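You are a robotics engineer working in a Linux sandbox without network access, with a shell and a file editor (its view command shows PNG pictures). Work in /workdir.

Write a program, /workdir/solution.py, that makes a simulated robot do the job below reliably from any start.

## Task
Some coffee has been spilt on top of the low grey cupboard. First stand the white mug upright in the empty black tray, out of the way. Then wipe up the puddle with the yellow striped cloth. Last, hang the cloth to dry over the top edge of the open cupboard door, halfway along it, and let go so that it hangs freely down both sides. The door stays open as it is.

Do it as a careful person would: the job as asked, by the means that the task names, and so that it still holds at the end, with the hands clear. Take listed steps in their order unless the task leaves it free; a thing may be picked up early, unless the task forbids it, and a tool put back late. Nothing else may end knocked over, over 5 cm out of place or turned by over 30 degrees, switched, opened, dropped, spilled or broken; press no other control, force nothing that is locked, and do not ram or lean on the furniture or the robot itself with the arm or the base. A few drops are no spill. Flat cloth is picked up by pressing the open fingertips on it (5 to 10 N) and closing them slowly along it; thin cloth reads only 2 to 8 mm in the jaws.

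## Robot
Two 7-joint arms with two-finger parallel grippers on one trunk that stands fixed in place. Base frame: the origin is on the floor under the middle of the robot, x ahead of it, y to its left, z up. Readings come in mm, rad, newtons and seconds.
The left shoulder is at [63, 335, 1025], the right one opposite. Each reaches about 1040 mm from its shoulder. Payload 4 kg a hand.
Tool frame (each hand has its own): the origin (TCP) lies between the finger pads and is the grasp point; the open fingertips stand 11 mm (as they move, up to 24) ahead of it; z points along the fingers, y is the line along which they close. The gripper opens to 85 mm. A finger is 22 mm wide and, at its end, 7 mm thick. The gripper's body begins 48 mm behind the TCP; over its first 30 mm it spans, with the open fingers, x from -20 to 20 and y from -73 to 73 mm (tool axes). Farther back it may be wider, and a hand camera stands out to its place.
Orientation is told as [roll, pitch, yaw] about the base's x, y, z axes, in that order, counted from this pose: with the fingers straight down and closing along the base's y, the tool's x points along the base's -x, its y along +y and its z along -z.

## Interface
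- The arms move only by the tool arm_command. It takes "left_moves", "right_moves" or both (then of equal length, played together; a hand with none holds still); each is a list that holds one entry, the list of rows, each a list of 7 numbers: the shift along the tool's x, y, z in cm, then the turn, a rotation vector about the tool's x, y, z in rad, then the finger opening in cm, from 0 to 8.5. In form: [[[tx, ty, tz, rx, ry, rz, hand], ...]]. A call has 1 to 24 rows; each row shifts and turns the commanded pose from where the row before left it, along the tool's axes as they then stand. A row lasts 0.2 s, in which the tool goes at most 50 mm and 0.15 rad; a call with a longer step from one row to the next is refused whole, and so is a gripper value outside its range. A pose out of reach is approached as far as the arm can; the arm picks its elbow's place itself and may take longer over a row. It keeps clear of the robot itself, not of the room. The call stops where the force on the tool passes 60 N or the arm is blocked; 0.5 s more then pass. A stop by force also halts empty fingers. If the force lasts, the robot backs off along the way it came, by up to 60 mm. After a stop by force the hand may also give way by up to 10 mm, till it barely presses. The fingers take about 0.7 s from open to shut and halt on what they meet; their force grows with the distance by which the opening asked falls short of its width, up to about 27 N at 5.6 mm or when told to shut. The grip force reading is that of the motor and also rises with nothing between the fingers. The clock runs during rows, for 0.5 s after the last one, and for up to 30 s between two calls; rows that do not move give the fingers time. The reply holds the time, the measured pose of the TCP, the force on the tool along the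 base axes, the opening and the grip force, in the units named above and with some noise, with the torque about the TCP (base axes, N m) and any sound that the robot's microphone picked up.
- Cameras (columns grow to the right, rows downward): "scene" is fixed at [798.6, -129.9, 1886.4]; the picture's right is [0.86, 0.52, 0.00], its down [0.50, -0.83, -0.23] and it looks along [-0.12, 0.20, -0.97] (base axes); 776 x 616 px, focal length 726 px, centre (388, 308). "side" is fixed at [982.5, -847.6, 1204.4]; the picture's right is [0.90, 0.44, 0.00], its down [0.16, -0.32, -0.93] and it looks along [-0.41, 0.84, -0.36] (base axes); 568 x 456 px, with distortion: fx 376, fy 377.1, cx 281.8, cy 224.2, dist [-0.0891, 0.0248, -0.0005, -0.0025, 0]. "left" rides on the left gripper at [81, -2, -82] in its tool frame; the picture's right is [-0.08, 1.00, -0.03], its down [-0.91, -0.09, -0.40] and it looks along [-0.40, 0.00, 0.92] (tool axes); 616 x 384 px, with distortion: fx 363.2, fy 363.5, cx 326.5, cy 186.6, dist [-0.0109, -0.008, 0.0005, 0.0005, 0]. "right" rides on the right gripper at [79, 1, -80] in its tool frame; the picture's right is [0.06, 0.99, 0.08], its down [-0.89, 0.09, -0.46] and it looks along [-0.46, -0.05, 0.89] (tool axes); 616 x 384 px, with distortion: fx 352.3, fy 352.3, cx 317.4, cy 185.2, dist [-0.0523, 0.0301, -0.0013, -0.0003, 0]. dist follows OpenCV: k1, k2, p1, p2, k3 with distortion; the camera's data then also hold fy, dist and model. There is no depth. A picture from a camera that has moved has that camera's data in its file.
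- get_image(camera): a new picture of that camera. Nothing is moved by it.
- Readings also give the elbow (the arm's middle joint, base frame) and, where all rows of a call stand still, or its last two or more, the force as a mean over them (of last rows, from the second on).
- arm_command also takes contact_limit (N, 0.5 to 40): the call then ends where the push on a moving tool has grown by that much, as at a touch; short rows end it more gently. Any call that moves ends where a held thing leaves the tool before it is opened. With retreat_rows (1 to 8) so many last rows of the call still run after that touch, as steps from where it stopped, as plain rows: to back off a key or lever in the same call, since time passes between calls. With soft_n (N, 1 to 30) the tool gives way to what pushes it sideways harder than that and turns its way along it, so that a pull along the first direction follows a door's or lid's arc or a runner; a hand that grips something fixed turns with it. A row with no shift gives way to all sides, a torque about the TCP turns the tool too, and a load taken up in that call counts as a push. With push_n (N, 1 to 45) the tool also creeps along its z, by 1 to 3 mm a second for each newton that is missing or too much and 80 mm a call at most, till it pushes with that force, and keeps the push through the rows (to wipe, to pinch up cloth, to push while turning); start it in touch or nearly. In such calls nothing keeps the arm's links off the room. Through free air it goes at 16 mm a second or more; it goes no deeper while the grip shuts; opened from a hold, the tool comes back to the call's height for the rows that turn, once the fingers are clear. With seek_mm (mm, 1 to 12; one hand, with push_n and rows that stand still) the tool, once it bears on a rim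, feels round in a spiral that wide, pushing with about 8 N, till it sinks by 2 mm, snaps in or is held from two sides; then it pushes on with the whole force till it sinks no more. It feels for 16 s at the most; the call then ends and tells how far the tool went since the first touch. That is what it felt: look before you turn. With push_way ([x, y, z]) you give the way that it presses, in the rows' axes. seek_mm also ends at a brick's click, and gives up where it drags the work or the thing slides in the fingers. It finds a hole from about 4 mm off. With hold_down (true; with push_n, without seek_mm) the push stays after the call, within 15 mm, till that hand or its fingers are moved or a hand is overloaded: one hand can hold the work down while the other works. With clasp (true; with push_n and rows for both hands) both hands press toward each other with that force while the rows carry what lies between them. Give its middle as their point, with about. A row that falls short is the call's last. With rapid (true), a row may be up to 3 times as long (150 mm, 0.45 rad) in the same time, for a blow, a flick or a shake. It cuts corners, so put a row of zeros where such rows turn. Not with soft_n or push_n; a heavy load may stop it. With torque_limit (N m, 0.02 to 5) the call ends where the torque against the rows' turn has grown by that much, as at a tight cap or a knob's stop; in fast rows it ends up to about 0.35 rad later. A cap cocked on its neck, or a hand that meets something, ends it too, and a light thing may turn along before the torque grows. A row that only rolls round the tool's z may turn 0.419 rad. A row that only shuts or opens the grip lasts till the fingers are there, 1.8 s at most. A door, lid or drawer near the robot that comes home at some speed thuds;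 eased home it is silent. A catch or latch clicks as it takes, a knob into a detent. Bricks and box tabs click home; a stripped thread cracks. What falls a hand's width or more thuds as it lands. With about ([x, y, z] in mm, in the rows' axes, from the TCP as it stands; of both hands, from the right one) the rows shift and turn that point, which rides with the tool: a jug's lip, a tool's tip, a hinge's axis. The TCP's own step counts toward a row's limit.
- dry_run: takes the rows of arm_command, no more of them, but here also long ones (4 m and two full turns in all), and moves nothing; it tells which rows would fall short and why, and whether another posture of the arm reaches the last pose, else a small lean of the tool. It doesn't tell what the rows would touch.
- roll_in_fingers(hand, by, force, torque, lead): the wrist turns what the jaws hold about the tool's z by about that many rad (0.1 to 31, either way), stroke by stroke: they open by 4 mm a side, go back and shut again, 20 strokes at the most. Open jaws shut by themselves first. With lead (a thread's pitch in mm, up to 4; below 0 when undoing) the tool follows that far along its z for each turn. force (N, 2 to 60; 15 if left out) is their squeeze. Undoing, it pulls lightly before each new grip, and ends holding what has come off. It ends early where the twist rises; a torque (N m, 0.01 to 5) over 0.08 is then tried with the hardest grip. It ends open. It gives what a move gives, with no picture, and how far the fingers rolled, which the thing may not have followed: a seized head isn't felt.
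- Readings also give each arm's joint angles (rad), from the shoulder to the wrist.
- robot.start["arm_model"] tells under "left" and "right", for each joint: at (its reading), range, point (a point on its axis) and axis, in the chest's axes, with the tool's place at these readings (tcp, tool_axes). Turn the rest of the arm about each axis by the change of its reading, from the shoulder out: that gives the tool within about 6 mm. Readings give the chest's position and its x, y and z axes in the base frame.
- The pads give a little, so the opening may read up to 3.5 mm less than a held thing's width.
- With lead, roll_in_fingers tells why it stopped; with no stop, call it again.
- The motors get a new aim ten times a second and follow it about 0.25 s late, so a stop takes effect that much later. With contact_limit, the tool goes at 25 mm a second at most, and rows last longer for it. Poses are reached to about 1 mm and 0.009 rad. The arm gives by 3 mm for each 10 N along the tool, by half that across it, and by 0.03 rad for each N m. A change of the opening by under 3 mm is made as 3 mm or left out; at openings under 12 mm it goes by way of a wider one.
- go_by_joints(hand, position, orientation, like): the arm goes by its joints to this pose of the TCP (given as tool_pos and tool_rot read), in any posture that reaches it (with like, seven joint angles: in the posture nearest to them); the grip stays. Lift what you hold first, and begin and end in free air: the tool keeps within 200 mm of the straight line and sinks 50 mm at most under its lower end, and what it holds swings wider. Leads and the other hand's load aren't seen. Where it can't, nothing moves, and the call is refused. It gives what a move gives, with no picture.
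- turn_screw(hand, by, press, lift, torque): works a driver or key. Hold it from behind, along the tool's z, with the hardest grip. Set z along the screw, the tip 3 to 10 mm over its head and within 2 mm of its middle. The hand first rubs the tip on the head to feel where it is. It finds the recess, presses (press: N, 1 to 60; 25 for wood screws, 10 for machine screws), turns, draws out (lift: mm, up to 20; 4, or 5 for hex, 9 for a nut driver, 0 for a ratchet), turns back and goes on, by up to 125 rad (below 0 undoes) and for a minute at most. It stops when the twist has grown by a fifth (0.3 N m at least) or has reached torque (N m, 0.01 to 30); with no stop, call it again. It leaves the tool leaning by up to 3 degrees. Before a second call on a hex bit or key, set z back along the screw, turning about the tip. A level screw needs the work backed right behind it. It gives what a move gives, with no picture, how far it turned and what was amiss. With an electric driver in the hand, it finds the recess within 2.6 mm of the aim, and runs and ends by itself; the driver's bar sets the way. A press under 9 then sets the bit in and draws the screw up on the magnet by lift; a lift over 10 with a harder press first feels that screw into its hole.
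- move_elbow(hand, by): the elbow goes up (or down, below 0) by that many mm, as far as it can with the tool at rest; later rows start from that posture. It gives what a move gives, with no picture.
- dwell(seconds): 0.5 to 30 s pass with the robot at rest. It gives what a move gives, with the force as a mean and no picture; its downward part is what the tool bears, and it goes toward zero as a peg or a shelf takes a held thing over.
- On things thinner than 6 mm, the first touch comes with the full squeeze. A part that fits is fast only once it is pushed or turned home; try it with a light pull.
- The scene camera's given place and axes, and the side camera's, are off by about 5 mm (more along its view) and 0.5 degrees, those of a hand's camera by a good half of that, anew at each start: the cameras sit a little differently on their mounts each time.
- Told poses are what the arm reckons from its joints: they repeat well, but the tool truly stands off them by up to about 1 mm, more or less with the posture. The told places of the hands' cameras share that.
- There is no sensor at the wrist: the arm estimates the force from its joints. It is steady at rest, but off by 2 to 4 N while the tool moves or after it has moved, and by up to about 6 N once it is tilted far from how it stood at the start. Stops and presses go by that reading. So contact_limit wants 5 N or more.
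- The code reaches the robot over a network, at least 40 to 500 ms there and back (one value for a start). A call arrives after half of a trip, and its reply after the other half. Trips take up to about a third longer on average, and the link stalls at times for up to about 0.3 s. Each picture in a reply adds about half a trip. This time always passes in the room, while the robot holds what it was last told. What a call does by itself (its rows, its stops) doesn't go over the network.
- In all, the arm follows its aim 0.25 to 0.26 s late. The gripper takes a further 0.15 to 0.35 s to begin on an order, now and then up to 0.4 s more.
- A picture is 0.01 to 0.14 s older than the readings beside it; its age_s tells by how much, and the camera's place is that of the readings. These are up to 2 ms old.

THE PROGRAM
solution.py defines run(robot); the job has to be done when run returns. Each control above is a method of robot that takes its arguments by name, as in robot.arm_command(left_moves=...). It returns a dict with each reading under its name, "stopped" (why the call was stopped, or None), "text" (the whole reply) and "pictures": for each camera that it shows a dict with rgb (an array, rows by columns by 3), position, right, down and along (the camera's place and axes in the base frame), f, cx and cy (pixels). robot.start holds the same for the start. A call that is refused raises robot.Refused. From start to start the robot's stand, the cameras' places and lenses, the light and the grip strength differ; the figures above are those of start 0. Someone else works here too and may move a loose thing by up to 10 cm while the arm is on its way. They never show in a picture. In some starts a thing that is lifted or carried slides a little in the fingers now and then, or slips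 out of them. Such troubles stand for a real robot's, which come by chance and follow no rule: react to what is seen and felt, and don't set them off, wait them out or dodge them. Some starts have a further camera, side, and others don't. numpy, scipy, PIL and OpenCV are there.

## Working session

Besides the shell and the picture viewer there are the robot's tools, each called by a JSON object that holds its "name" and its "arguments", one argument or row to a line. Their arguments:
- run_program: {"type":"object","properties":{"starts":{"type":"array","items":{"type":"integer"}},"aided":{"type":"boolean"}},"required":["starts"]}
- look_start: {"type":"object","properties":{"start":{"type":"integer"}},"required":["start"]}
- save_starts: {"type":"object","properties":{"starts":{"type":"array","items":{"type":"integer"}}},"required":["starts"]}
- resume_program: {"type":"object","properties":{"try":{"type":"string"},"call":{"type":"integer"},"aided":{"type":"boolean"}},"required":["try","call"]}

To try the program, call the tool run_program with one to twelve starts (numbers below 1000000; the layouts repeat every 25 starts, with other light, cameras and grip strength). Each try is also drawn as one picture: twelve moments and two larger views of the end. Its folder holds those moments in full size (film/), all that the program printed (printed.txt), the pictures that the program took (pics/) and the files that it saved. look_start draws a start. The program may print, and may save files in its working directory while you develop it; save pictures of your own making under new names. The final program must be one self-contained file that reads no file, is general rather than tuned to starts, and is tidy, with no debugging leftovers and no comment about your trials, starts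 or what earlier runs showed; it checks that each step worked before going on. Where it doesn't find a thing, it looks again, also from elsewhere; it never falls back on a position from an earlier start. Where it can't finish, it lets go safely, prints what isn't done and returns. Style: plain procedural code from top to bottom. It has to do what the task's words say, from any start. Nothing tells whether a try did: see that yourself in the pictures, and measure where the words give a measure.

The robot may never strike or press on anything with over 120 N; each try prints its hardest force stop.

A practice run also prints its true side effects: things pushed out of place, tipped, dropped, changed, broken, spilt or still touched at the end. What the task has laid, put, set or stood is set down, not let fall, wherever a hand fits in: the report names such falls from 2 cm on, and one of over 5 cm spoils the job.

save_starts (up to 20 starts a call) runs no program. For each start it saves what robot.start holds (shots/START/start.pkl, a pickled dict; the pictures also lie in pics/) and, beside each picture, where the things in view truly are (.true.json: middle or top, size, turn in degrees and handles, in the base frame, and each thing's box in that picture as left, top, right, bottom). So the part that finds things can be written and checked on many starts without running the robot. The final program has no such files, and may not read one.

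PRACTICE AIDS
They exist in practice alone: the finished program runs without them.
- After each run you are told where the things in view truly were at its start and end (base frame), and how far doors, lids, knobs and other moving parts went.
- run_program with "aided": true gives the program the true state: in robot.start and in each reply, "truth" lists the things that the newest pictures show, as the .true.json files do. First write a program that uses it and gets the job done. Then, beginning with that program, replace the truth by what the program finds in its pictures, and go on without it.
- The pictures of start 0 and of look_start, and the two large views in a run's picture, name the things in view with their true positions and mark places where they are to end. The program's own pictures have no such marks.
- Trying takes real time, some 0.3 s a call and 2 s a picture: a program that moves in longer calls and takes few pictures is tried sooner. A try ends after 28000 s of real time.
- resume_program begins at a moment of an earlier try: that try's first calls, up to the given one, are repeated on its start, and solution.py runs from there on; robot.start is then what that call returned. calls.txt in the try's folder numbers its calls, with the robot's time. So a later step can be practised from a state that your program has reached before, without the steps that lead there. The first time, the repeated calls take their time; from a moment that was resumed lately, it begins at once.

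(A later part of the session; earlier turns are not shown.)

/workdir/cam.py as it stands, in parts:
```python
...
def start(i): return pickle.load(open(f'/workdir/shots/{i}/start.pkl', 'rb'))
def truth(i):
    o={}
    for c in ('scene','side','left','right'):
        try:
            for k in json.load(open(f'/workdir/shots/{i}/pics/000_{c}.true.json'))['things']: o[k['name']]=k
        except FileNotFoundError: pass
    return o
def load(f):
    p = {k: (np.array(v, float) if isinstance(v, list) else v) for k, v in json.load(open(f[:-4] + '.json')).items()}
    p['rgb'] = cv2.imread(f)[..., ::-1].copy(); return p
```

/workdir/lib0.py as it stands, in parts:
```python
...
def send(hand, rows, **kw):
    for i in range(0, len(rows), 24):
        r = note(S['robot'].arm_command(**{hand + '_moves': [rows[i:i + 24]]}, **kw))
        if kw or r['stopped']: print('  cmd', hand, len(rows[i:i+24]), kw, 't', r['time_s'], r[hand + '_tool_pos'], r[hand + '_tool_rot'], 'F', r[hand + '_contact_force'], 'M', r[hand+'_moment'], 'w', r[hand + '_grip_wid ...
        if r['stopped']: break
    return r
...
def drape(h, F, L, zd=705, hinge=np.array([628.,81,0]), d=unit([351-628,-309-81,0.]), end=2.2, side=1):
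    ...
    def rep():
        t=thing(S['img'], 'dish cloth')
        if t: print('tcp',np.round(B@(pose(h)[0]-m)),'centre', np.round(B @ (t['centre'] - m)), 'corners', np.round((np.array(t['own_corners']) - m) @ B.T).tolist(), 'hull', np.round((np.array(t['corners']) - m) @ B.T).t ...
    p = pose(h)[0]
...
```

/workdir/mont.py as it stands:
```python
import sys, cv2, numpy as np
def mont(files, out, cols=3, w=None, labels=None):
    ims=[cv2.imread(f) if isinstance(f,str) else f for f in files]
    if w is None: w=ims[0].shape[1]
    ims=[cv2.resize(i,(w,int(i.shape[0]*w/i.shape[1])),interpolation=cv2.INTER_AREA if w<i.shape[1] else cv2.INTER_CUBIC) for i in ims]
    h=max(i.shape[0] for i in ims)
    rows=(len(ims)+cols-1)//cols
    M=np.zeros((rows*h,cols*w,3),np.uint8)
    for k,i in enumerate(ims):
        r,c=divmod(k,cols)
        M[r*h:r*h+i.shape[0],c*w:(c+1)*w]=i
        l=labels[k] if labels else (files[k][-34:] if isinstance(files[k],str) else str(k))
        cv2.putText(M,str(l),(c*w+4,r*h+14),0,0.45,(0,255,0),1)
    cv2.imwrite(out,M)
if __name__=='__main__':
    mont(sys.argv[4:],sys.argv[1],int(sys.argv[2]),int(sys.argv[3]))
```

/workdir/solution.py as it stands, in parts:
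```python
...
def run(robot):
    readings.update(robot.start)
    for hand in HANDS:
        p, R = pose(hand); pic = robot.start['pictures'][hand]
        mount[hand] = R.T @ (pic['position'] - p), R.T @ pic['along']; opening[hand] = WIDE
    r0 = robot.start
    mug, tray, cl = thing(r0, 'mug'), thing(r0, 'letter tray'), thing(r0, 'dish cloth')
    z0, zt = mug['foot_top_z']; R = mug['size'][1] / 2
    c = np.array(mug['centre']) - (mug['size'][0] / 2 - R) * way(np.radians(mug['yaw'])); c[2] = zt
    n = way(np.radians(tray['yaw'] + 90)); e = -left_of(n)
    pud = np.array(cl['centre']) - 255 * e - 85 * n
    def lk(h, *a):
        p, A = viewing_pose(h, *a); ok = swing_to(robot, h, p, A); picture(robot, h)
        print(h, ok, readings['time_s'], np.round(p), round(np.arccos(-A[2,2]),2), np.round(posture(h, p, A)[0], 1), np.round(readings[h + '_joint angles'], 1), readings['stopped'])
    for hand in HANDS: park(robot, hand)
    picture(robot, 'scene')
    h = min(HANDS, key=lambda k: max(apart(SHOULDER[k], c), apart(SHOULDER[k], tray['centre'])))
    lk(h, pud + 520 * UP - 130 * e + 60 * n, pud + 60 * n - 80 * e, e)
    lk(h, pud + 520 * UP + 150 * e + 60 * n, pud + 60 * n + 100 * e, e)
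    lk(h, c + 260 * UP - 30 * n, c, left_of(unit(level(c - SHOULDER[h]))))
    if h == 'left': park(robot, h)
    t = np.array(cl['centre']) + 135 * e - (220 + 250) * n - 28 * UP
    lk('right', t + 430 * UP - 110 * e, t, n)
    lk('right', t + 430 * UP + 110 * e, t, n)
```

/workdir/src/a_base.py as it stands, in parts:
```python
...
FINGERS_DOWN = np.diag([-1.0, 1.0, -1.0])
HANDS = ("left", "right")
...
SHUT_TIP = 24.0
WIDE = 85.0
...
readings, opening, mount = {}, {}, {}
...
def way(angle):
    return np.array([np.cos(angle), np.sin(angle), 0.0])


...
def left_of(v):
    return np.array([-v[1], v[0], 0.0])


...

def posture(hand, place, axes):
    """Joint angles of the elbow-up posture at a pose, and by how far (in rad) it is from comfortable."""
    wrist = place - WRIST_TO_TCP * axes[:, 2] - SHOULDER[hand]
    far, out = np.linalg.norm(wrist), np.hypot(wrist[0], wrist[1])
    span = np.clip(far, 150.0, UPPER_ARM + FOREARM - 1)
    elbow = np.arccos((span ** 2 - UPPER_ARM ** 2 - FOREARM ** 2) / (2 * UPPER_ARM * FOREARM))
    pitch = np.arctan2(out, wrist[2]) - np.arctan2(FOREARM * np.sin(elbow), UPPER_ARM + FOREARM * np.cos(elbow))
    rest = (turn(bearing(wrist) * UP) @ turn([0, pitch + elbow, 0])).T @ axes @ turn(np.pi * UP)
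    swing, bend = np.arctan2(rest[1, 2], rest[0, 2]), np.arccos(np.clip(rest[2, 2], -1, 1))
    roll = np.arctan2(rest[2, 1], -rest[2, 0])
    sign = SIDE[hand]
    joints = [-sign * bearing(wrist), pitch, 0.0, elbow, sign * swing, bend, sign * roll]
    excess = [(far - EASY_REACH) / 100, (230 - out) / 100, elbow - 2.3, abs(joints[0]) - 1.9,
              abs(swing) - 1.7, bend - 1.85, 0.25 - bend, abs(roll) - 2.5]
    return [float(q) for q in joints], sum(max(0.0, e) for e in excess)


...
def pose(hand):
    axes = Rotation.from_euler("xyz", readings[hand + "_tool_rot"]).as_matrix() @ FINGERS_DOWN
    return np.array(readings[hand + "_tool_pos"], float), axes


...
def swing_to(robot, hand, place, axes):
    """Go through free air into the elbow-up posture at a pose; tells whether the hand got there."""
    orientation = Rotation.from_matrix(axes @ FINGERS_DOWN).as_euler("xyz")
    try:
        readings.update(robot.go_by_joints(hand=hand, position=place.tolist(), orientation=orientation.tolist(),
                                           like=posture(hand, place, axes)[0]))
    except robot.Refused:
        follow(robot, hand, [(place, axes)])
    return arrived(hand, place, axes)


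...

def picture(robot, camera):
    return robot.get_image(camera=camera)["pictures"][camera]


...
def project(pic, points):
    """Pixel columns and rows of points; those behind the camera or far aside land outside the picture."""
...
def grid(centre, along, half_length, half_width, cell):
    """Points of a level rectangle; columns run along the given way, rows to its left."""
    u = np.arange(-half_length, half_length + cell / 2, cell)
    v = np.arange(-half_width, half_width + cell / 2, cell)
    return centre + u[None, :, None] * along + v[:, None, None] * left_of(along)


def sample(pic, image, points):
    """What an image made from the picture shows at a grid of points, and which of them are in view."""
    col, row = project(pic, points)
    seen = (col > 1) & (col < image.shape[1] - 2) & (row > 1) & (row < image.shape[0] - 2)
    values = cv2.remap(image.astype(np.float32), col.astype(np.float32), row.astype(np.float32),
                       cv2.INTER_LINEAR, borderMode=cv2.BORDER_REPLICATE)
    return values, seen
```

{"name": "run_program", "arguments": {
  "starts": [0,1,3,4,5,7,8,9,10,12,13,14],
  "aided": true
}}

```text
start 0: the program ran to its end; ended at 47 s after 14 calls; force stops 0; side effects: none; picture: runs/013_start0/film.png
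truly, at the start (base frame, mm): mug middle [1006.0, 141.0, 776.0], turned 12.0 degrees; tray top [885.0, 358.0, 731.0], turned -87.0 degrees; dish cloth middle [897.0, -103.0, 727.0], its own corners [[714.0, 22.0, 728.0], [771.0, -275.0, 728.0], [1071.0, -224.0, 728.0], [1013.0, 73.0, 728.0]], 100% lying open; letter tray middle [885.0, 358.0, 757.0], turned -87.0 degrees
truly, at the end (base frame, mm): mug middle [1006.0, 141.0, 776.0], turned 12.0 degrees; tray top [885.0, 358.0, 731.0], turned -87.0 degrees; dish cloth middle [897.0, -103.0, 727.0], its own corners [[714.0, 22.0, 728.0], [771.0, -275.0, 728.0], [1071.0, -224.0, 728.0], [1013.0, 73.0, 728.0]], 100% lying open
left True 20.3 [ 780.  266. 1138.] 0.5 [ 0.1  0.7  0.   0.7 -0.   1.3 -0.2] [ 0.1  0.7 -0.   0.7 -0.   1.3 -0.2] None
left True 22.9 [ 730.   45. 1134.] 0.64 [ 0.5  0.6  0.   0.9  0.4  1.1 -0.7] [ 0.5  0.6  0.   0.9  0.4  1.1 -0.7] None
left True 26.2 [882. 152. 969.] 0.81 [ 0.2  0.9  0.   1.1  0.1  0.4 -0.1] [ 0.2  0.9 -0.   1.1  0.1  0.4 -0. ] None
right True 36.2 [ 437. -213. 1033.] 0.23 [ 0.1  0.2  0.   1.7 -0.2  1.2  1.6] [ 0.1  0.2 -0.   1.7 -0.2  1.2  1.6] None
right True 47.1 [ 433. -312. 1033.] 0.23 [ 0.2  0.2  0.   1.7  0.2  1.3 -1.8] [ 0.2  0.2  0.   1.7  0.2  1.3 -1.8] None

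start 1: the program ran to its end; ended at 44 s after 14 calls; force stops 0; side effects: none; picture: runs/013_start1/film.png
truly, at the start (base frame, mm): mug middle [499.0, 639.0, 775.0], turned 64.0 degrees; tray top [272.0, 704.0, 729.0], turned -39.0 degrees; dish cloth middle [623.0, 404.0, 725.0], its own corners [[407.0, 352.0, 726.0], [666.0, 195.0, 726.0], [828.0, 453.0, 726.0], [569.0, 609.0, 726.0]], 100% lying open; letter tray middle [272.0, 704.0, 756.0], turned -39.0 degrees
truly, at the end (base frame, mm): mug middle [499.0, 639.0, 775.0], turned 64.0 degrees; tray top [272.0, 704.0, 729.0], turned -39.0 degrees; dish cloth middle [623.0, 404.0, 725.0], its own corners [[407.0, 352.0, 726.0], [666.0, 195.0, 726.0], [828.0, 453.0, 726.0], [569.0, 609.0, 726.0]], 100% lying open; letter tray middle [272.0, 704.0, 756.0], turned -39.0 degrees; smeared printout middle [16.0, 865.0, 725.0], its own corners [[-158.0, 812.0, 725.0], [8.0, 684.0, 725.0], [189.0, 919.0, 725.0], [23.0, 1047.0, 725.0]], 100% lying open
left True 17.1 [ 290.  581. 1142.] 0.38 [-1.  -0.2  0.   1.8 -0.2  1.2  0.1] [-1.  -0.2 -0.   1.8 -0.2  1.2  0.1] None
left True 20.9 [ 491.  418. 1141.] 0.36 [ 0.   0.1  0.   1.5  0.3  1.3 -0.9] [-0.   0.1 -0.1  1.5  0.3  1.4 -0.9] None
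left True 24.6 [442. 577. 976.] 0.47 [-0.6  0.2  0.   2.1 -0.   0.5  0. ] [-0.6  0.2  0.   2.1 -0.1  0.5  0.1] None
right True 33.9 [ 399.  -21. 1033.] 0.18 [ 0.6  0.4  0.   1.4 -0.2  1.4  1.9] [ 0.6  0.4  0.   1.4 -0.2  1.4  1.9] None
right True 44.2 [ 466.  -72. 1033.] 0.18 [ 0.7  0.4  0.   1.4  0.2  1.3 -1.4] [ 0.7  0.4  0.   1.4  0.2  1.3 -1.4] None

start 3: the program ran to its end; ended at 44 s after 14 calls; force stops 0; side effects: none; picture: runs/013_start3/film.png
truly, at the start (base frame, mm): mug middle [647.0, 546.0, 781.0], turned 33.0 degrees; tray top [420.0, 657.0, 734.0], turned -49.0 degrees; dish cloth middle [710.0, 299.0, 731.0], its own corners [[488.0, 287.0, 731.0], [715.0, 86.0, 731.0], [921.0, 309.0, 731.0], [694.0, 510.0, 731.0]], 100% lying open; letter tray middle [420.0, 657.0, 762.0], turned -49.0 degrees
truly, at the end (base frame, mm): mug middle [647.0, 546.0, 781.0], turned 33.0 degrees; tray top [420.0, 657.0, 734.0], turned -49.0 degrees; dish cloth middle [710.0, 299.0, 731.0], its own corners [[488.0, 287.0, 731.0], [715.0, 86.0, 731.0], [921.0, 309.0, 731.0], [694.0, 510.0, 731.0]], 100% lying open; letter tray middle [420.0, 657.0, 762.0], turned -49.0 degrees; smeared printout middle [196.0, 862.0, 730.0], its own corners [[16.0, 841.0, 731.0], [156.0, 685.0, 731.0], [377.0, 884.0, 730.0], [237.0, 1040.0, 730.0]], 100% lying open; copier power button middle [-95.0, 968.0, 1023.0], slid to -0.0 (shut 0.0, open 2.0)
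truly, parts that move: copier power button slides from 0 (shut) to 2 (open) mm: -0 at the start, -0 to -0 on the way, -0 at the end
left True 18.0 [ 409.  544. 1144.] 0.38 [-0.5 -0.   0.   1.7  0.1  1.2 -0.3] [-0.5 -0.   0.   1.7  0.1  1.2 -0.3] None
left True 20.8 [ 579.  349. 1146.] 0.42 [ 0.2  0.4  0.   1.1  0.4  1.5 -0.9] [ 0.2  0.4  0.   1.1  0.4  1.5 -0.9] None
left True 24.5 [575. 517. 982.] 0.5 [-0.3  0.3  0.   1.8  0.3  0.5 -0.3] [-0.3  0.3 -0.   1.8  0.3  0.5 -0.3] None
right True 33.7 [ 417.  -74. 1041.] 0.17 [ 0.5  0.3  0.   1.5 -0.2  1.3  1.8] [ 0.5  0.3 -0.1  1.5 -0.2  1.3  1.8] None
right True 44.1 [ 471. -149. 1041.] 0.17 [ 0.5  0.3  0.   1.5  0.2  1.3 -1.4] [ 0.5  0.3  0.   1.5  0.2  1.3 -1.4] None

start 4: the program ran to its end; ended at 43 s after 13 calls; force stops 0; side effects: none; picture: runs/013_start4/film.png
truly, at the start (base frame, mm): mug middle [850.0, -59.0, 775.0], turned 8.0 degrees; tray top [748.0, 169.0, 729.0], turned -90.0 degrees; dish cloth middle [736.0, -291.0, 725.0], its own corners [[559.0, -157.0, 726.0], [601.0, -457.0, 726.0], [903.0, -420.0, 726.0], [861.0, -121.0, 726.0]], 100% lying open; letter tray middle [748.0, 169.0, 755.0], turned -90.0 degrees; smeared printout middle [711.0, 471.0, 725.0], its own corners [[560.0, 572.0, 725.0], [565.0, 362.0, 725.0], [862.0, 369.0, 725.0], [857.0, 579.0, 725.0]], 100% lying open
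truly, at the end (base frame, mm): mug middle [850.0, -59.0, 775.0], turned 8.0 degrees; tray top [748.0, 169.0, 729.0], turned -90.0 degrees; dish cloth middle [736.0, -291.0, 725.0], its own corners [[559.0, -157.0, 726.0], [601.0, -457.0, 726.0], [903.0, -420.0, 726.0], [861.0, -121.0, 726.0]], 100% lying open
right True 20.9 [ 647.   63. 1131.] 0.5 [ 0.7  0.6  0.   0.8  0.2  1.2 -0.4] [ 0.7  0.6  0.   0.8  0.2  1.2 -0.4] None
right True 22.8 [ 674. -167. 1134.] 0.48 [ 0.2  0.4  0.   1.1 -0.   1.1 -0.3] [ 0.2  0.4 -0.   1.1 -0.   1.1 -0.3] None
right True 25.0 [776. -68. 968.] 0.57 [ 0.3  0.8  0.   1.1 -0.1  0.7  0.1] [ 0.3  0.8 -0.   1.1 -0.   0.7  0. ] None
right True 31.7 [ 259. -380. 1028.] 0.22 [-0.5 -0.1  0.   2.1 -0.2  1.4  2.1] [-0.4 -0.1  0.1  2.1 -0.2  1.4  2.1] None
right True 43.0 [ 282. -475. 1027.] 0.22 [-0.3 -0.1  0.   2.   0.2  1.2 -1.6] [-0.3 -0.1  0.   2.   0.2  1.2 -1.6] None

start 5: the program ran to its end; ended at 50 s after 14 calls; force stops 0; side effects: none; picture: runs/013_start5/film.png
truly, at the start (base frame, mm): mug middle [933.0, 9.0, 777.0], turned 0.0 degrees; tray top [819.0, 231.0, 737.0], turned -88.0 degrees; dish cloth middle [822.0, -230.0, 733.0], its own corners [[641.0, -102.0, 733.0], [693.0, -400.0, 734.0], [993.0, -354.0, 733.0], [942.0, -56.0, 733.0]], 100% lying open; letter tray middle [819.0, 231.0, 766.0], turned -88.0 degrees
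truly, at the end (base frame, mm): mug middle [933.0, 9.0, 777.0], turned 0.0 degrees; tray top [819.0, 231.0, 737.0], turned -88.0 degrees; dish cloth middle [822.0, -230.0, 733.0], its own corners [[641.0, -102.0, 733.0], [693.0, -400.0, 734.0], [993.0, -354.0, 733.0], [942.0, -56.0, 733.0]], 100% lying open; copier power button middle [611.0, 795.0, 1026.0], slid to -0.0 (shut 0.0, open 2.0)
truly, parts that move: copier power button slides from 0 (shut) to 2 (open) mm: -0 at the start, -0 to -0 on the way, -0 at the end
left True 21.1 [ 710.  147. 1144.] 0.49 [ 0.3  0.5  0.   0.9  0.1  1.2 -0.4] [ 0.3  0.5 -0.   0.9  0.1  1.2 -0.4] None
left True 23.9 [ 663.  -64. 1140.] 0.61 [ 0.7  0.7  0.   0.8  0.4  1.2 -0.8] [ 0.8  0.7  0.   0.8  0.4  1.2 -0.8] None
left True 27.6 [836.  31. 967.] 0.66 [ 0.4  0.9  0.   0.9  0.1  0.7 -0. ] [ 0.4  0.9 -0.   0.9  0.1  0.7 -0.1] None
right True 39.1 [ 354. -340. 1041.] 0.18 [-0.2  0.1  0.   1.8 -0.2  1.4  1.8] [-0.3  0.1 -0.1  1.8 -0.1  1.4  1.8] None
right True 49.9 [ 360. -423. 1041.] 0.18 [-0.1 -0.   0.   1.9  0.2  1.2 -1.5] [-0.2 -0.  -0.1  1.9  0.2  1.2 -1.5] None

start 7: the program ran to its end; ended at 44 s after 14 calls; force stops 0; side effects: none; picture: runs/013_start7/film.png
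truly, at the start (base frame, mm): mug middle [520.0, 676.0, 788.0], turned 58.0 degrees; tray top [273.0, 749.0, 744.0], turned -42.0 degrees; dish cloth middle [603.0, 427.0, 740.0], its own corners [[385.0, 389.0, 741.0], [633.0, 216.0, 741.0], [811.0, 462.0, 741.0], [563.0, 635.0, 741.0]], 100% lying open; letter tray middle [273.0, 749.0, 774.0], turned -42.0 degrees
truly, at the end (base frame, mm): mug middle [520.0, 676.0, 788.0], turned 58.0 degrees; tray top [273.0, 749.0, 744.0], turned -42.0 degrees; dish cloth middle [603.0, 427.0, 740.0], its own corners [[385.0, 389.0, 741.0], [633.0, 216.0, 741.0], [811.0, 462.0, 741.0], [563.0, 635.0, 741.0]], 100% lying open; letter tray middle [273.0, 749.0, 774.0], turned -42.0 degrees; smeared printout middle [27.0, 927.0, 740.0], its own corners [[-150.0, 885.0, 740.0], [8.0, 746.0, 740.0], [204.0, 969.0, 740.0], [47.0, 1107.0, 740.0]], 100% lying open
left True 16.8 [ 287.  635. 1150.] 0.48 [-1.1 -0.2  0.   1.8 -0.2  1.1  0.2] [-1.  -0.2  0.   1.8 -0.2  1.1  0.2] None
left True 20.8 [ 478.  463. 1150.] 0.49 [-0.   0.1  0.   1.6  0.4  1.3 -0.8] [-0.1  0.1 -0.   1.6  0.4  1.3 -0.8] None
left True 24.4 [472. 629. 983.] 0.59 [-0.6  0.2  0.   2.   0.2  0.3 -0.2] [-0.6  0.2 -0.   2.   0.1  0.3 -0.1] None
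right True 33.4 [ 355.   15. 1044.] 0.16 [ 0.8  0.4  0.   1.4 -0.2  1.4  1.7] [ 0.7  0.4 -0.   1.4 -0.1  1.4  1.7] None
right True 43.5 [ 422.  -40. 1044.] 0.16 [ 0.8  0.4  0.   1.4  0.2  1.3 -1.6] [ 0.8  0.4  0.   1.4  0.2  1.3 -1.5] None

start 8: the program ran to its end; ended at 45 s after 14 calls; force stops 0; side effects: none; picture: runs/013_start8/film.png
truly, at the start (base frame, mm): mug middle [570.0, 587.0, 767.0], turned 27.0 degrees; tray top [348.0, 670.0, 724.0], turned -46.0 degrees; dish cloth middle [660.0, 331.0, 721.0], its own corners [[439.0, 304.0, 721.0], [678.0, 118.0, 722.0], [870.0, 354.0, 721.0], [631.0, 540.0, 721.0]], 100% lying open; letter tray middle [348.0, 670.0, 751.0], turned -46.0 degrees
truly, at the end (base frame, mm): mug middle [570.0, 587.0, 767.0], turned 27.0 degrees; tray top [348.0, 670.0, 724.0], turned -46.0 degrees; dish cloth middle [660.0, 331.0, 721.0], its own corners [[439.0, 304.0, 721.0], [678.0, 118.0, 722.0], [870.0, 354.0, 721.0], [631.0, 540.0, 721.0]], 100% lying open; letter tray middle [348.0, 670.0, 751.0], turned -46.0 degrees; smeared printout middle [112.0, 861.0, 721.0], its own corners [[-67.0, 829.0, 721.0], [83.0, 682.0, 721.0], [291.0, 893.0, 721.0], [141.0, 1041.0, 721.0]], 100% lying open
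left True 17.8 [ 346.  551. 1138.] 0.37 [-0.7 -0.2  0.   1.8 -0.1  1.2 -0.1] [-0.7 -0.2  0.   1.8 -0.1  1.2 -0.1] None
left True 21.3 [ 525.  365. 1138.] 0.37 [ 0.1  0.2  0.   1.4  0.3  1.4 -0.9] [ 0.2  0.2  0.   1.4  0.3  1.4 -0.9] None
left True 25.2 [496. 546. 966.] 0.47 [-0.4  0.2  0.   2.   0.1  0.4 -0.1] [-0.4  0.2  0.   2.   0.1  0.4 -0.1] None
right True 34.6 [ 399.  -62. 1027.] 0.14 [ 0.6  0.3  0.   1.6 -0.1  1.2  1.8] [ 0.6  0.3  0.   1.6 -0.1  1.2  1.8] None
right True 45.1 [ 433. -124. 1027.] 0.14 [ 0.6  0.3  0.   1.5  0.1  1.3 -1.4] [ 0.6  0.3  0.   1.5  0.1  1.3 -1.4] None

start 9: the program ran to its end; ended at 44 s after 14 calls; force stops 0; side effects: none; picture: runs/013_start9/film.png
truly, at the start (base frame, mm): mug middle [552.0, 603.0, 786.0], turned 37.0 degrees; tray top [312.0, 678.0, 739.0], turned -39.0 degrees; dish cloth middle [663.0, 379.0, 735.0], its own corners [[447.0, 326.0, 736.0], [707.0, 170.0, 736.0], [869.0, 427.0, 736.0], [609.0, 583.0, 736.0]], 100% lying open; letter tray middle [312.0, 678.0, 766.0], turned -39.0 degrees
truly, at the end (base frame, mm): mug middle [552.0, 603.0, 786.0], turned 37.0 degrees; tray top [312.0, 678.0, 739.0], turned -39.0 degrees; dish cloth middle [663.0, 379.0, 735.0], its own corners [[447.0, 326.0, 736.0], [707.0, 170.0, 736.0], [869.0, 427.0, 736.0], [609.0, 583.0, 736.0]], 100% lying open; letter tray middle [312.0, 678.0, 766.0], turned -39.0 degrees; smeared printout middle [55.0, 839.0, 735.0], its own corners [[-119.0, 785.0, 735.0], [48.0, 657.0, 735.0], [229.0, 892.0, 735.0], [62.0, 1020.0, 735.0]], 100% lying open
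left True 17.6 [ 322.  565. 1150.] 0.38 [-0.7 -0.2  0.   1.8  0.   1.2 -0.2] [-0.7 -0.2  0.   1.8  0.   1.2 -0.2] None
left True 20.6 [ 522.  402. 1152.] 0.4 [ 0.1  0.3  0.   1.3  0.4  1.5 -1. ] [ 0.1  0.3  0.   1.3  0.4  1.5 -1. ] None
left True 24.3 [481. 563. 988.] 0.49 [-0.4  0.2  0.   2.   0.2  0.5 -0.2] [-0.4  0.2  0.1  2.   0.2  0.5 -0.2] None
right True 33.5 [ 443.  -47. 1047.] 0.12 [ 0.6  0.4  0.   1.3 -0.1  1.4  1.9] [ 0.6  0.4  0.   1.3 -0.1  1.4  1.9] None
right True 43.5 [ 501.  -95. 1047.] 0.12 [ 0.6  0.4  0.   1.3  0.1  1.4 -1.3] [ 0.6  0.4  0.   1.3  0.1  1.4 -1.3] None

start 10: the program ran to its end; ended at 47 s after 14 calls; force stops 0; side effects: none; picture: runs/013_start10/film.png
truly, at the start (base frame, mm): mug middle [554.0, 613.0, 775.0], turned 34.0 degrees; dish cloth middle [662.0, 385.0, 730.0], its own corners [[447.0, 330.0, 730.0], [708.0, 177.0, 731.0], [867.0, 436.0, 730.0], [605.0, 589.0, 730.0]], 100% lying open; letter tray middle [307.0, 680.0, 762.0], turned -38.0 degrees
truly, at the end (base frame, mm): mug middle [554.0, 613.0, 775.0], turned 34.0 degrees; tray top [307.0, 680.0, 734.0], turned -38.0 degrees; dish cloth middle [662.0, 385.0, 730.0], its own corners [[447.0, 330.0, 730.0], [708.0, 177.0, 731.0], [867.0, 436.0, 730.0], [605.0, 589.0, 730.0]], 100% lying open; letter tray middle [307.0, 680.0, 762.0], turned -38.0 degrees; smeared printout middle [48.0, 838.0, 730.0], its own corners [[-125.0, 782.0, 730.0], [43.0, 656.0, 730.0], [221.0, 893.0, 730.0], [53.0, 1019.0, 730.0]], 100% lying open
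left True 17.6 [ 332.  566. 1142.] 0.44 [-0.8 -0.2  0.   1.8 -0.1  1.1 -0.2] [-0.8 -0.2  0.   1.8 -0.1  1.1 -0.2] None
left True 21.1 [ 535.  407. 1142.] 0.42 [ 0.1  0.2  0.   1.4  0.4  1.3 -1. ] [ 0.1  0.2  0.   1.4  0.4  1.3 -1. ] None
left True 25.1 [499. 570. 969.] 0.53 [-0.5  0.2  0.   2.  -0.   0.4  0. ] [-0.5  0.2 -0.   2.   0.   0.4 -0. ] None
right True 35.4 [ 445.  -38. 1031.] 0.23 [ 0.5  0.5  0.   1.3 -0.2  1.4  2. ] [ 0.5  0.5 -0.   1.3 -0.2  1.4  2. ] None
right True 46.2 [ 513.  -99. 1031.] 0.23 [ 0.6  0.4  0.   1.4  0.2  1.3 -1.3] [ 0.6  0.4  0.   1.3  0.2  1.3 -1.3] None

start 12: the program ran to its end; ended at 45 s after 13 calls; force stops 0; side effects: none; picture: runs/013_start12/film.png
truly, at the start (base frame, mm): mug middle [852.0, -125.0, 783.0], turned 0.0 degrees; tray top [767.0, 92.0, 737.0], turned -93.0 degrees; dish cloth middle [724.0, -367.0, 733.0], its own corners [[557.0, -221.0, 733.0], [579.0, -523.0, 734.0], [882.0, -507.0, 733.0], [860.0, -206.0, 733.0]], 100% lying open; letter tray middle [767.0, 92.0, 766.0], turned -93.0 degrees
truly, at the end (base frame, mm): mug middle [852.0, -125.0, 783.0], turned 0.0 degrees; tray top [767.0, 92.0, 737.0], turned -93.0 degrees; dish cloth middle [724.0, -367.0, 733.0], its own corners [[557.0, -221.0, 733.0], [579.0, -523.0, 734.0], [882.0, -507.0, 733.0], [860.0, -206.0, 733.0]], 100% lying open
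right True 21.3 [ 648.  -13. 1145.] 0.44 [ 0.6  0.6  0.   0.8  0.2  1.4 -0.4] [ 0.6  0.6  0.   0.8  0.2  1.4 -0.4] None
right True 23.7 [ 662. -245. 1147.] 0.38 [ 0.1  0.4  0.   1.   0.   1.3 -0.2] [ 0.1  0.4  0.   1.   0.   1.3 -0.2] None
right True 26.1 [ 772. -133.  982.] 0.49 [ 0.3  0.8  0.   1.1  0.1  0.8 -0.1] [ 0.3  0.8 -0.   1.1  0.1  0.8 -0.1] None
right True 33.9 [ 247. -436. 1043.] 0.13 [-0.7 -0.2  0.   2.  -0.1  1.3  2.2] [-0.6 -0.2  0.   2.  -0.1  1.3  2.2] None
right True 44.4 [ 248. -519. 1043.] 0.13 [-0.7 -0.1  0.   2.   0.1  1.2 -1. ] [-0.7 -0.1 -0.   2.   0.1  1.2 -1. ] None

start 13: the program ran to its end; ended at 51 s after 14 calls; force stops 0; side effects: none; picture: runs/013_start13/film.png
truly, at the start (base frame, mm): mug middle [1011.0, 166.0, 782.0], turned -9.0 degrees; tray top [893.0, 386.0, 742.0], turned -84.0 degrees; dish cloth middle [928.0, -73.0, 738.0], its own corners [[739.0, 42.0, 739.0], [811.0, -252.0, 739.0], [1108.0, -185.0, 739.0], [1035.0, 109.0, 739.0]], 100% lying open; letter tray middle [893.0, 386.0, 771.0], turned -84.0 degrees
truly, at the end (base frame, mm): mug middle [1011.0, 166.0, 782.0], turned -9.0 degrees; tray top [893.0, 386.0, 742.0], turned -84.0 degrees; dish cloth middle [928.0, -73.0, 738.0], its own corners [[739.0, 42.0, 739.0], [811.0, -252.0, 739.0], [1108.0, -185.0, 739.0], [1035.0, 109.0, 739.0]], 100% lying open
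left True 21.3 [ 771.  290. 1146.] 0.63 [ 0.   0.5  0.   1.  -0.1  1.  -0.2] [ 0.   0.5 -0.   1.  -0.1  1.  -0.2] None
left True 24.3 [ 765.   67. 1144.] 0.68 [ 0.5  0.7  0.   0.8  0.3  1.1 -0.6] [ 0.5  0.7  0.   0.8  0.3  1.1 -0.6] None
left True 28.2 [899. 177. 973.] 0.85 [ 0.2  0.9  0.   1.1 -0.1  0.4  0.2] [ 0.2  0.9 -0.   1.1 -0.2  0.4  0.2] None
right True 38.8 [ 480. -202. 1035.] 0.28 [ 0.1  0.3  0.   1.6 -0.3  1.2  1.7] [ 0.1  0.3 -0.1  1.6 -0.3  1.2  1.7] None
right True 50.2 [ 469. -311. 1035.] 0.28 [ 0.2  0.3  0.   1.6  0.3  1.4 -1.8] [ 0.3  0.3  0.   1.6  0.3  1.4 -1.7] None

start 14: the program ran to its end; ended at 45 s after 13 calls; force stops 0; side effects: none; picture: runs/013_start14/film.png
truly, at the start (base frame, mm): mug middle [790.0, -105.0, 783.0], turned 9.0 degrees; tray top [694.0, 104.0, 740.0], turned -89.0 degrees; dish cloth middle [685.0, -357.0, 737.0], its own corners [[507.0, -223.0, 737.0], [551.0, -523.0, 738.0], [852.0, -485.0, 737.0], [809.0, -186.0, 737.0]], 100% lying open; letter tray middle [694.0, 104.0, 767.0], turned -89.0 degrees
truly, at the end (base frame, mm): mug middle [790.0, -105.0, 783.0], turned 9.0 degrees; tray top [694.0, 104.0, 740.0], turned -89.0 degrees; dish cloth middle [685.0, -357.0, 737.0], its own corners [[507.0, -223.0, 737.0], [551.0, -523.0, 738.0], [852.0, -485.0, 737.0], [809.0, -186.0, 737.0]], 100% lying open
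right True 20.3 [ 621.   19. 1141.] 0.53 [ 0.7  0.6  0.   0.9  0.4  1.3 -0.7] [ 0.7  0.6 -0.   0.9  0.4  1.3 -0.7] None
right True 22.6 [ 626. -237. 1142.] 0.54 [ 0.2  0.2  0.   1.4 -0.   1.  -0.2] [ 0.1  0.2 -0.   1.4 -0.   0.9 -0.2] None
right True 25.1 [ 723. -114.  970.] 0.64 [ 0.3  0.6  0.   1.5  0.1  0.4 -0.1] [ 0.3  0.6 -0.   1.5  0.1  0.4 -0.1] None
right True 33.3 [ 205. -448. 1034.] 0.29 [-1.1 -0.2  0.   2.1 -0.2  1.4  2.5] [-1.1 -0.2  0.   2.1 -0.2  1.4  2.5] None
right True 45.0 [ 230. -552. 1034.] 0.29 [-0.6 -0.1  0.   2.   0.3  1.2 -1.3] [-0.7 -0.1 -0.1  2.   0.3  1.2 -1.3] None
```

```bash
cd /workdir
python3 mont.py tmp/m1.png 6 330 $(for s in 0 1 3 5 7 14; do ls runs/013_start$s/pics/*.png | grep -v /000_; done)
```

```text
(no output)
```

View /workdir/tmp/m1.png

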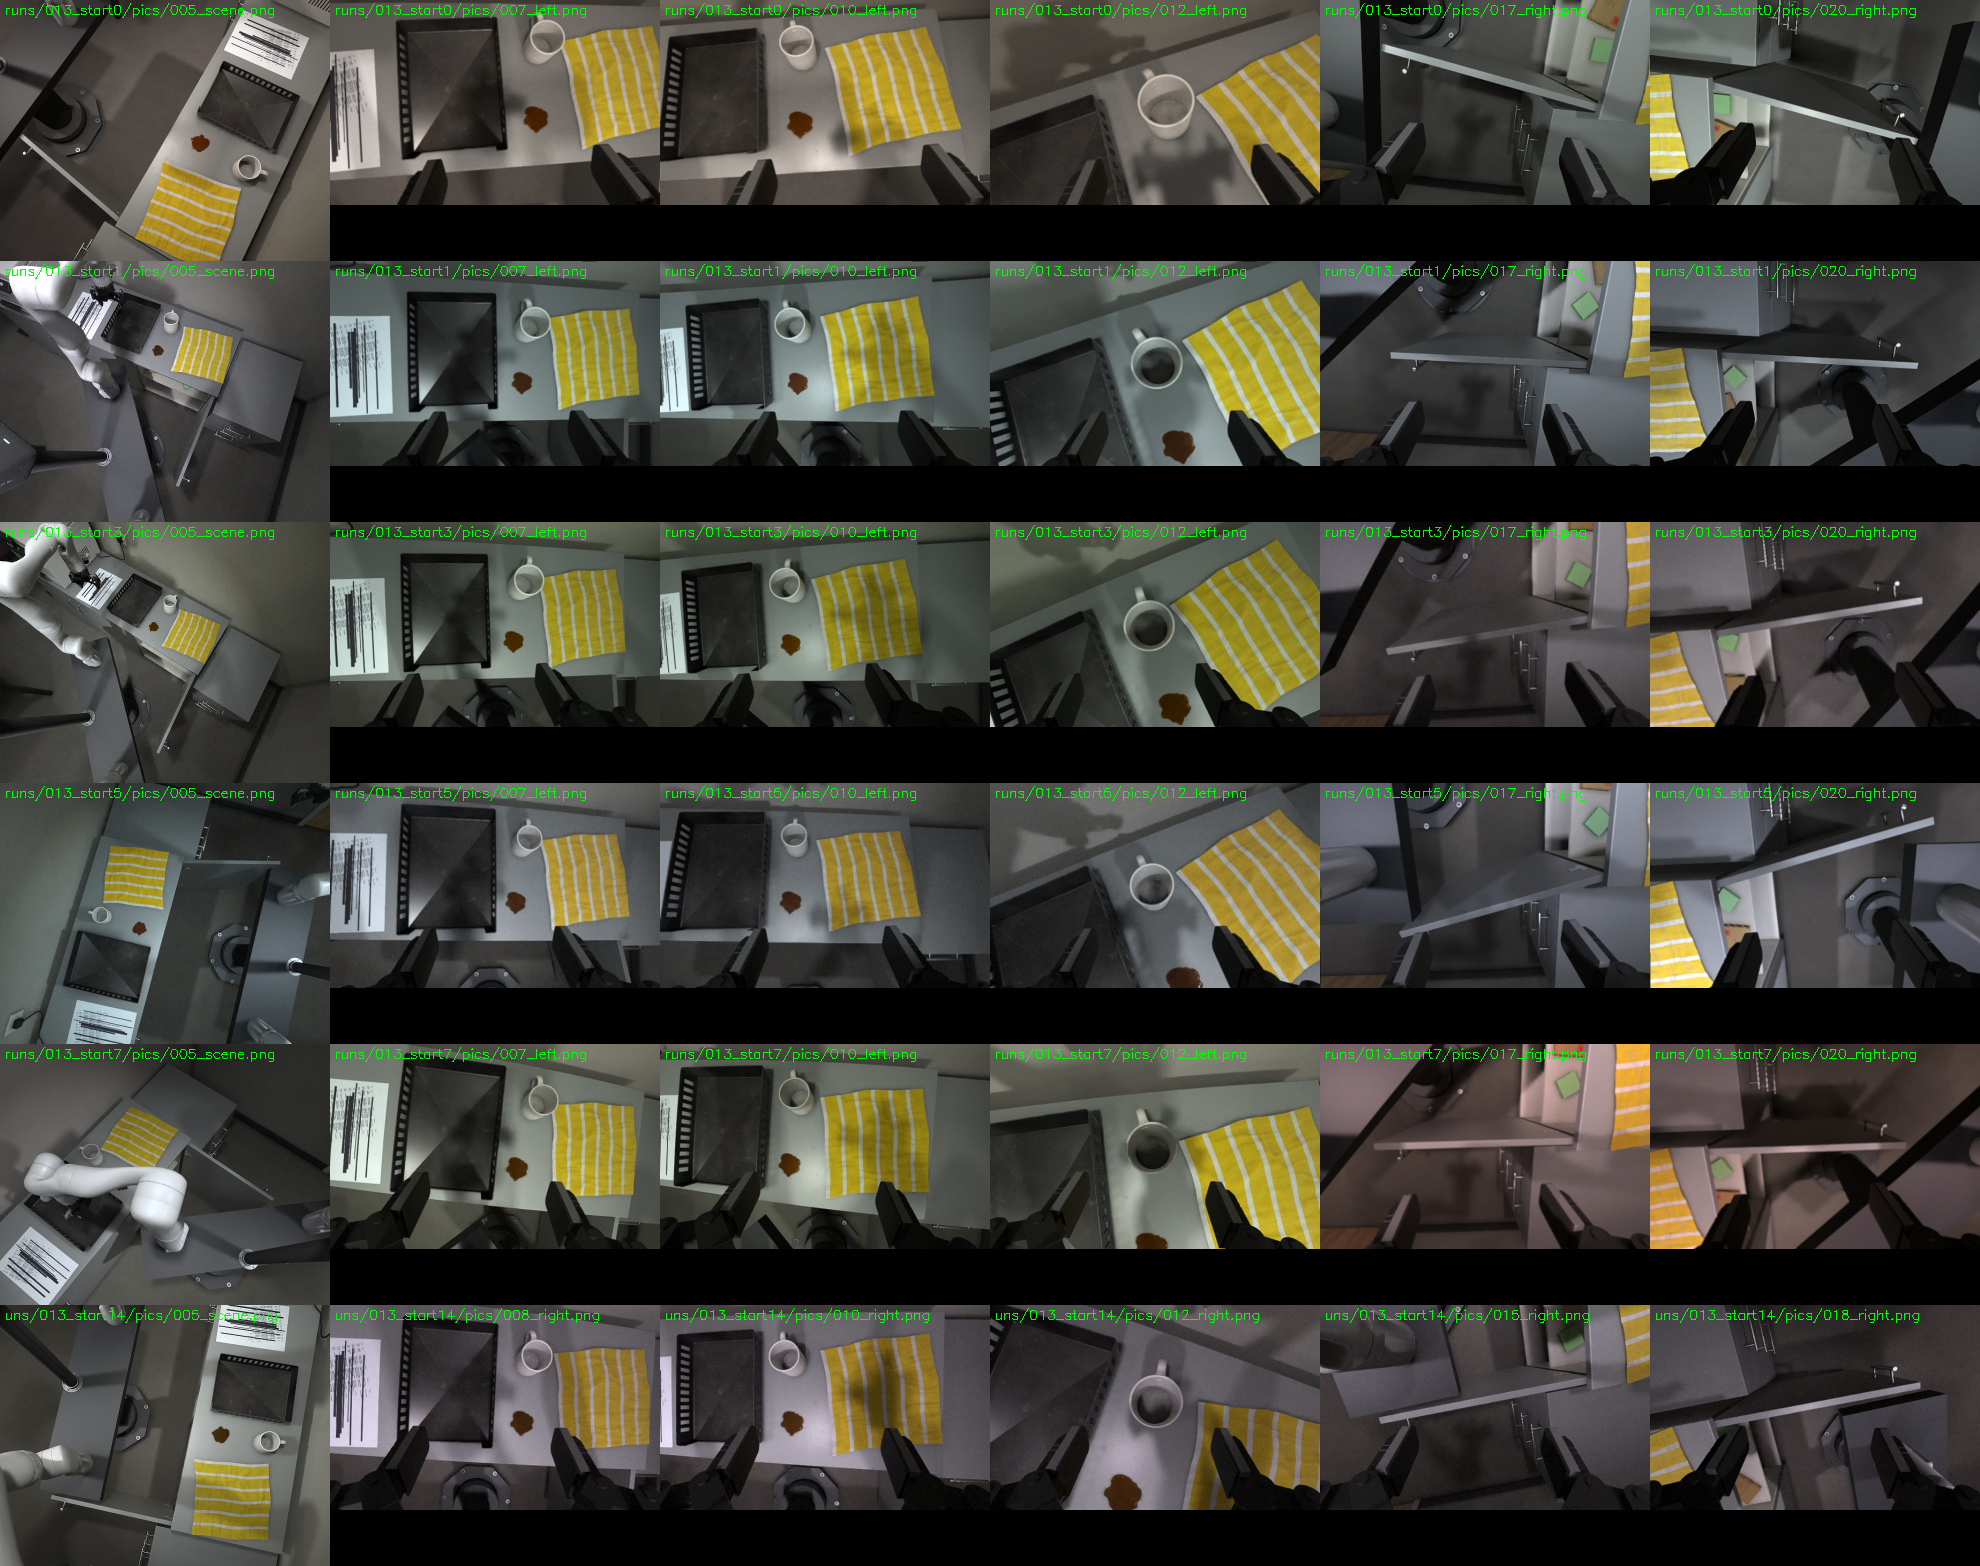

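```bash
cd /workdir; python3 - <<'E'
s=open('src/a_base.py').read()
s=s.replace('''def picture(robot, camera):
    return robot.get_image(camera=camera)["pictures"][camera]
''','''def prepared(pic, hand=None):
    """Add to a picture its brightness, its yellow and brown pixels and those that the own fingers hide."""
    rgb = pic["rgb"].astype(np.float32)
    soft = cv2.GaussianBlur(rgb, (0, 0), 0.8) + 3
    greyish = soft[(soft.min(2) > 0.6 * soft.max(2)) & (soft.max(2) > 50) & (soft.max(2) < 250)]
    if len(greyish) > 500:
        soft /= np.median(greyish / greyish[:, 1:2], axis=0)
    red, green, blue = soft[..., 0], soft[..., 1], soft[..., 2]
    tint = (red - blue) / red
    hue = (green - blue) / np.maximum(red - blue, 1)
    hidden = np.zeros(red.shape, np.uint8)
    if hand is not None:
        place, axes = pose(hand)
        half = readings[hand + "_grip_width"] / 2
        outline = [(half - 2, tip_lead(2 * half) + 3), (half + 11, tip_lead(2 * half) + 3),
                   (half + 24, -22), (75, -55), (max(half - 22, -2), -55)]
        for sign in (-1, 1):
            finger = np.array([(x, sign * y, z) for y, z in outline for x in (-14, 14)])
            pixels = np.stack(project(pic, place + finger @ axes.T), -1)
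            cv2.fillConvexPoly(hidden, cv2.convexHull(pixels.astype(np.int32)), 1)
    return dict(pic, light=np.log(rgb.mean(2) + 12), tint=tint, hidden=hidden,
                yellow=(tint > 0.45) & (red - blue > 14) & (hue > 0.62) & (hue < 1.15),
                brown=(tint > 0.4) & (red - blue > 14) & (hue > 0.1) & (hue <= 0.62))


def picture(robot, camera):
    return prepared(robot.get_image(camera=camera)["pictures"][camera], camera if camera in HANDS else None)
''')
s=s.replace('''def posture(hand''','''def tip_lead(width):
    """How far the fingertips stand ahead of the TCP at an opening."""
    return SHUT_TIP - 13.0 * (width / WIDE) ** 2.6


def posture(hand''')
s=s.replace('''    values = cv2.remap(image.astype(np.float32), col.astype(np.float32), row.astype(np.float32),
                       cv2.INTER_LINEAR, borderMode=cv2.BORDER_REPLICATE)
    return values, seen
''','''    values = cv2.remap(image, col, row, cv2.INTER_LINEAR, borderMode=cv2.BORDER_REPLICATE)
    return values, seen & (cv2.remap(pic["hidden"], col, row, cv2.INTER_NEAREST) == 0)
''').replace('''def sample(pic, image, points):
    """What an image made from the picture shows at a grid of points, and which of them are in view."""
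    col, row = project(pic, points)
''','''def sample(pic, layer, points):
    """What a layer of the picture shows at a grid of points, and which of the points are in view."""
    image = pic[layer].astype(np.float32)
    col, row = (pixel.astype(np.float32) for pixel in project(pic, points))
''')
open('src/a_base.py','w').write(s)
E
cat > dev.py <<'E'
import glob, json, sys, time
import cam
from mont import mont
for _f in ('a_base','b_vision'):
    try: exec(open(f'/workdir/src/{_f}.py').read())
    except FileNotFoundError: pass
def loadp(f, s=None, width=85.):
    p = cam.load(f); hand = next((h for h in HANDS if f.endswith(h + '.png')), None)
    if hand:
        d = f[:f.rindex('/')]
        p0 = cam.load(f'{d}/000_{hand}.png')
        if s is not None and s < 15:
            st = cam.start(s); readings.update(st); t, R = pose(hand); seat = R.T @ (p0['position'] - t)
        else:
            R = FINGERS_DOWN; seat = np.array([80, 0, -81.])
        C0 = np.stack([p0[k] for k in ('right', 'down', 'along')], 1); C = np.stack([p[k] for k in ('right', 'down', 'along')], 1)
        A = C @ np.linalg.inv(R.T @ C0)
        readings[hand + '_tool_pos'] = p['position'] - A @ seat
        readings[hand + '_tool_rot'] = Rotation.from_matrix(A @ FINGERS_DOWN).as_euler('xyz'); readings[hand + '_grip_width'] = width
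    return prepared(p, hand)
SS = [0, 1, 3, 4, 5, 7, 8, 9, 10, 12, 13, 14]
def survey(s):
    return [loadp(f, s) for f in sorted(glob.glob(f'/workdir/runs/013_start{s}/pics/*.png')) if '/000_' not in f]
def tr(s):
    t = cam.truth(s); m = t['mug']; R = m['size'][1] / 2
    c = np.array(m['centre']) - (m['size'][0] / 2 - R) * way(np.radians(m['yaw'])); c[2] = m['foot_top_z'][1]
    return dict(z0=m['foot_top_z'][0], mug=c, R=R, yaw=np.radians(m['yaw']), tray=np.array(t['letter tray']['centre']), tsize=t['letter tray']['size'], n=way(np.radians(t['letter tray']['yaw'] + 90)), cloth=np.array(t['dish cloth']['own_corners']))
def show(p, polys=(), pts=()):
    im = (255 * (p['rgb'][..., ::-1] / 255.) ** 0.7).astype(np.uint8).copy()
    for P in polys: cv2.polylines(im, [np.round(np.stack(project(p, np.array(P)), -1) * 8).astype(np.int32)], True, (0, 0, 255), 1, cv2.LINE_AA, 3)
    for q in pts: cv2.circle(im, tuple(int(x) for x in project(p, q)), 2, (255, 0, 255), -1)
    return im
E
python3 - <<'E'
from dev import *
ims=[]
for s in SS:
    P=survey(s); t=tr(s); e=-left_of(t['n']); c=t['cloth'].mean(0); pud=c-255*e-85*t['n']
    out=[]
    for p in (P[0],P[2],P[5]):
        soft=cv2.GaussianBlur(p['rgb'].astype(np.float32),(0,0),.8)+3
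        g=soft[(soft.min(2)>.6*soft.max(2))&(soft.max(2)>50)&(soft.max(2)<250)]; soft/=np.median(g/g[:,1:2],0)
        p['hue']=(soft[...,1]-soft[...,2])/np.maximum(soft[...,0]-soft[...,2],1)
        for cc,r in ((c,130),(pud,50)):
            G=grid(cc,e,r,r,2); h,seen=sample(p,'hue',G); ti,_=sample(p,'tint',G); m=seen&(ti>.4)
            if m.sum()>20: out.append('%.2f-%.2f t%.2f'%(*np.percentile(h[m],[2,98]),np.median(ti[m])))
    print(s,' | '.join(out))
    p=P[2]; im=show(p); im[p['yellow']]=(255,0,0); im[p['brown']]=(0,0,255); im[p['hidden']>0]+=np.array([0,50,0],np.uint8); ims.append(im)
mont(ims[:6],'tmp/m1.png',3,450)
E
```

```text
0 0.80-0.83 t0.79 | 0.37-0.41 t0.86 | 0.83-0.87 t0.77 | 0.44-0.50 t0.92 | 0.83-0.86 t0.64
1 0.83-0.87 t0.72 | 0.37-0.47 t0.62 | 0.76-0.81 t0.83 | 0.37-0.41 t0.67 | 0.77-0.81 t0.59
3 0.83-0.85 t0.75 | 0.53-0.62 t0.93 | 0.78-0.83 t0.82 | 0.52-0.60 t0.95 | 0.78-0.82 t0.62
4 0.82-0.87 t0.78 | 0.50-0.59 t0.73 | 0.74-0.80 t0.88 | 0.44-0.51 t0.79 | 0.73-0.79 t0.73
5 0.74-0.78 t0.83 | 0.33-0.40 t0.65 | 0.71-0.76 t0.73 | 0.31-0.39 t0.61 | 0.76-0.80 t0.65
7 0.81-0.85 t0.78 | 0.44-0.52 t0.64 | 0.79-0.83 t0.84 | 0.46-0.52 t0.85 | 0.79-0.83 t0.65
8 0.82-0.85 t0.84 | 0.55-0.61 t0.80 | 0.74-0.79 t0.86 | 0.47-0.54 t0.78 | 0.81-0.86 t0.67
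9 0.80-0.83 t0.73 | 0.45-0.50 t0.86 | 0.78-0.84 t0.78 | 0.44-0.52 t0.89 | 0.78-0.82 t0.60
10 0.83-0.86 t0.86 | 0.40-0.46 t0.84 | 0.76-0.81 t0.79 | 0.35-0.40 t0.76 | 0.82-0.87 t0.64
12 0.84-0.88 t0.93 | 0.50-0.56 t0.82 | 0.80-0.86 t0.82 | 0.46-0.54 t0.74 | 0.79-0.86 t0.68
13 0.86-0.88 t0.79 | 0.53-0.65 t0.81 | 0.79-0.82 t0.68 | 0.54-0.61 t0.81 | 0.78-0.83 t0.59
14 0.83-0.87 t0.76 | 0.54-0.58 t0.73 | 0.75-0.81 t0.76 | 0.45-0.51 t0.72 | 0.77-0.82 t0.64
```

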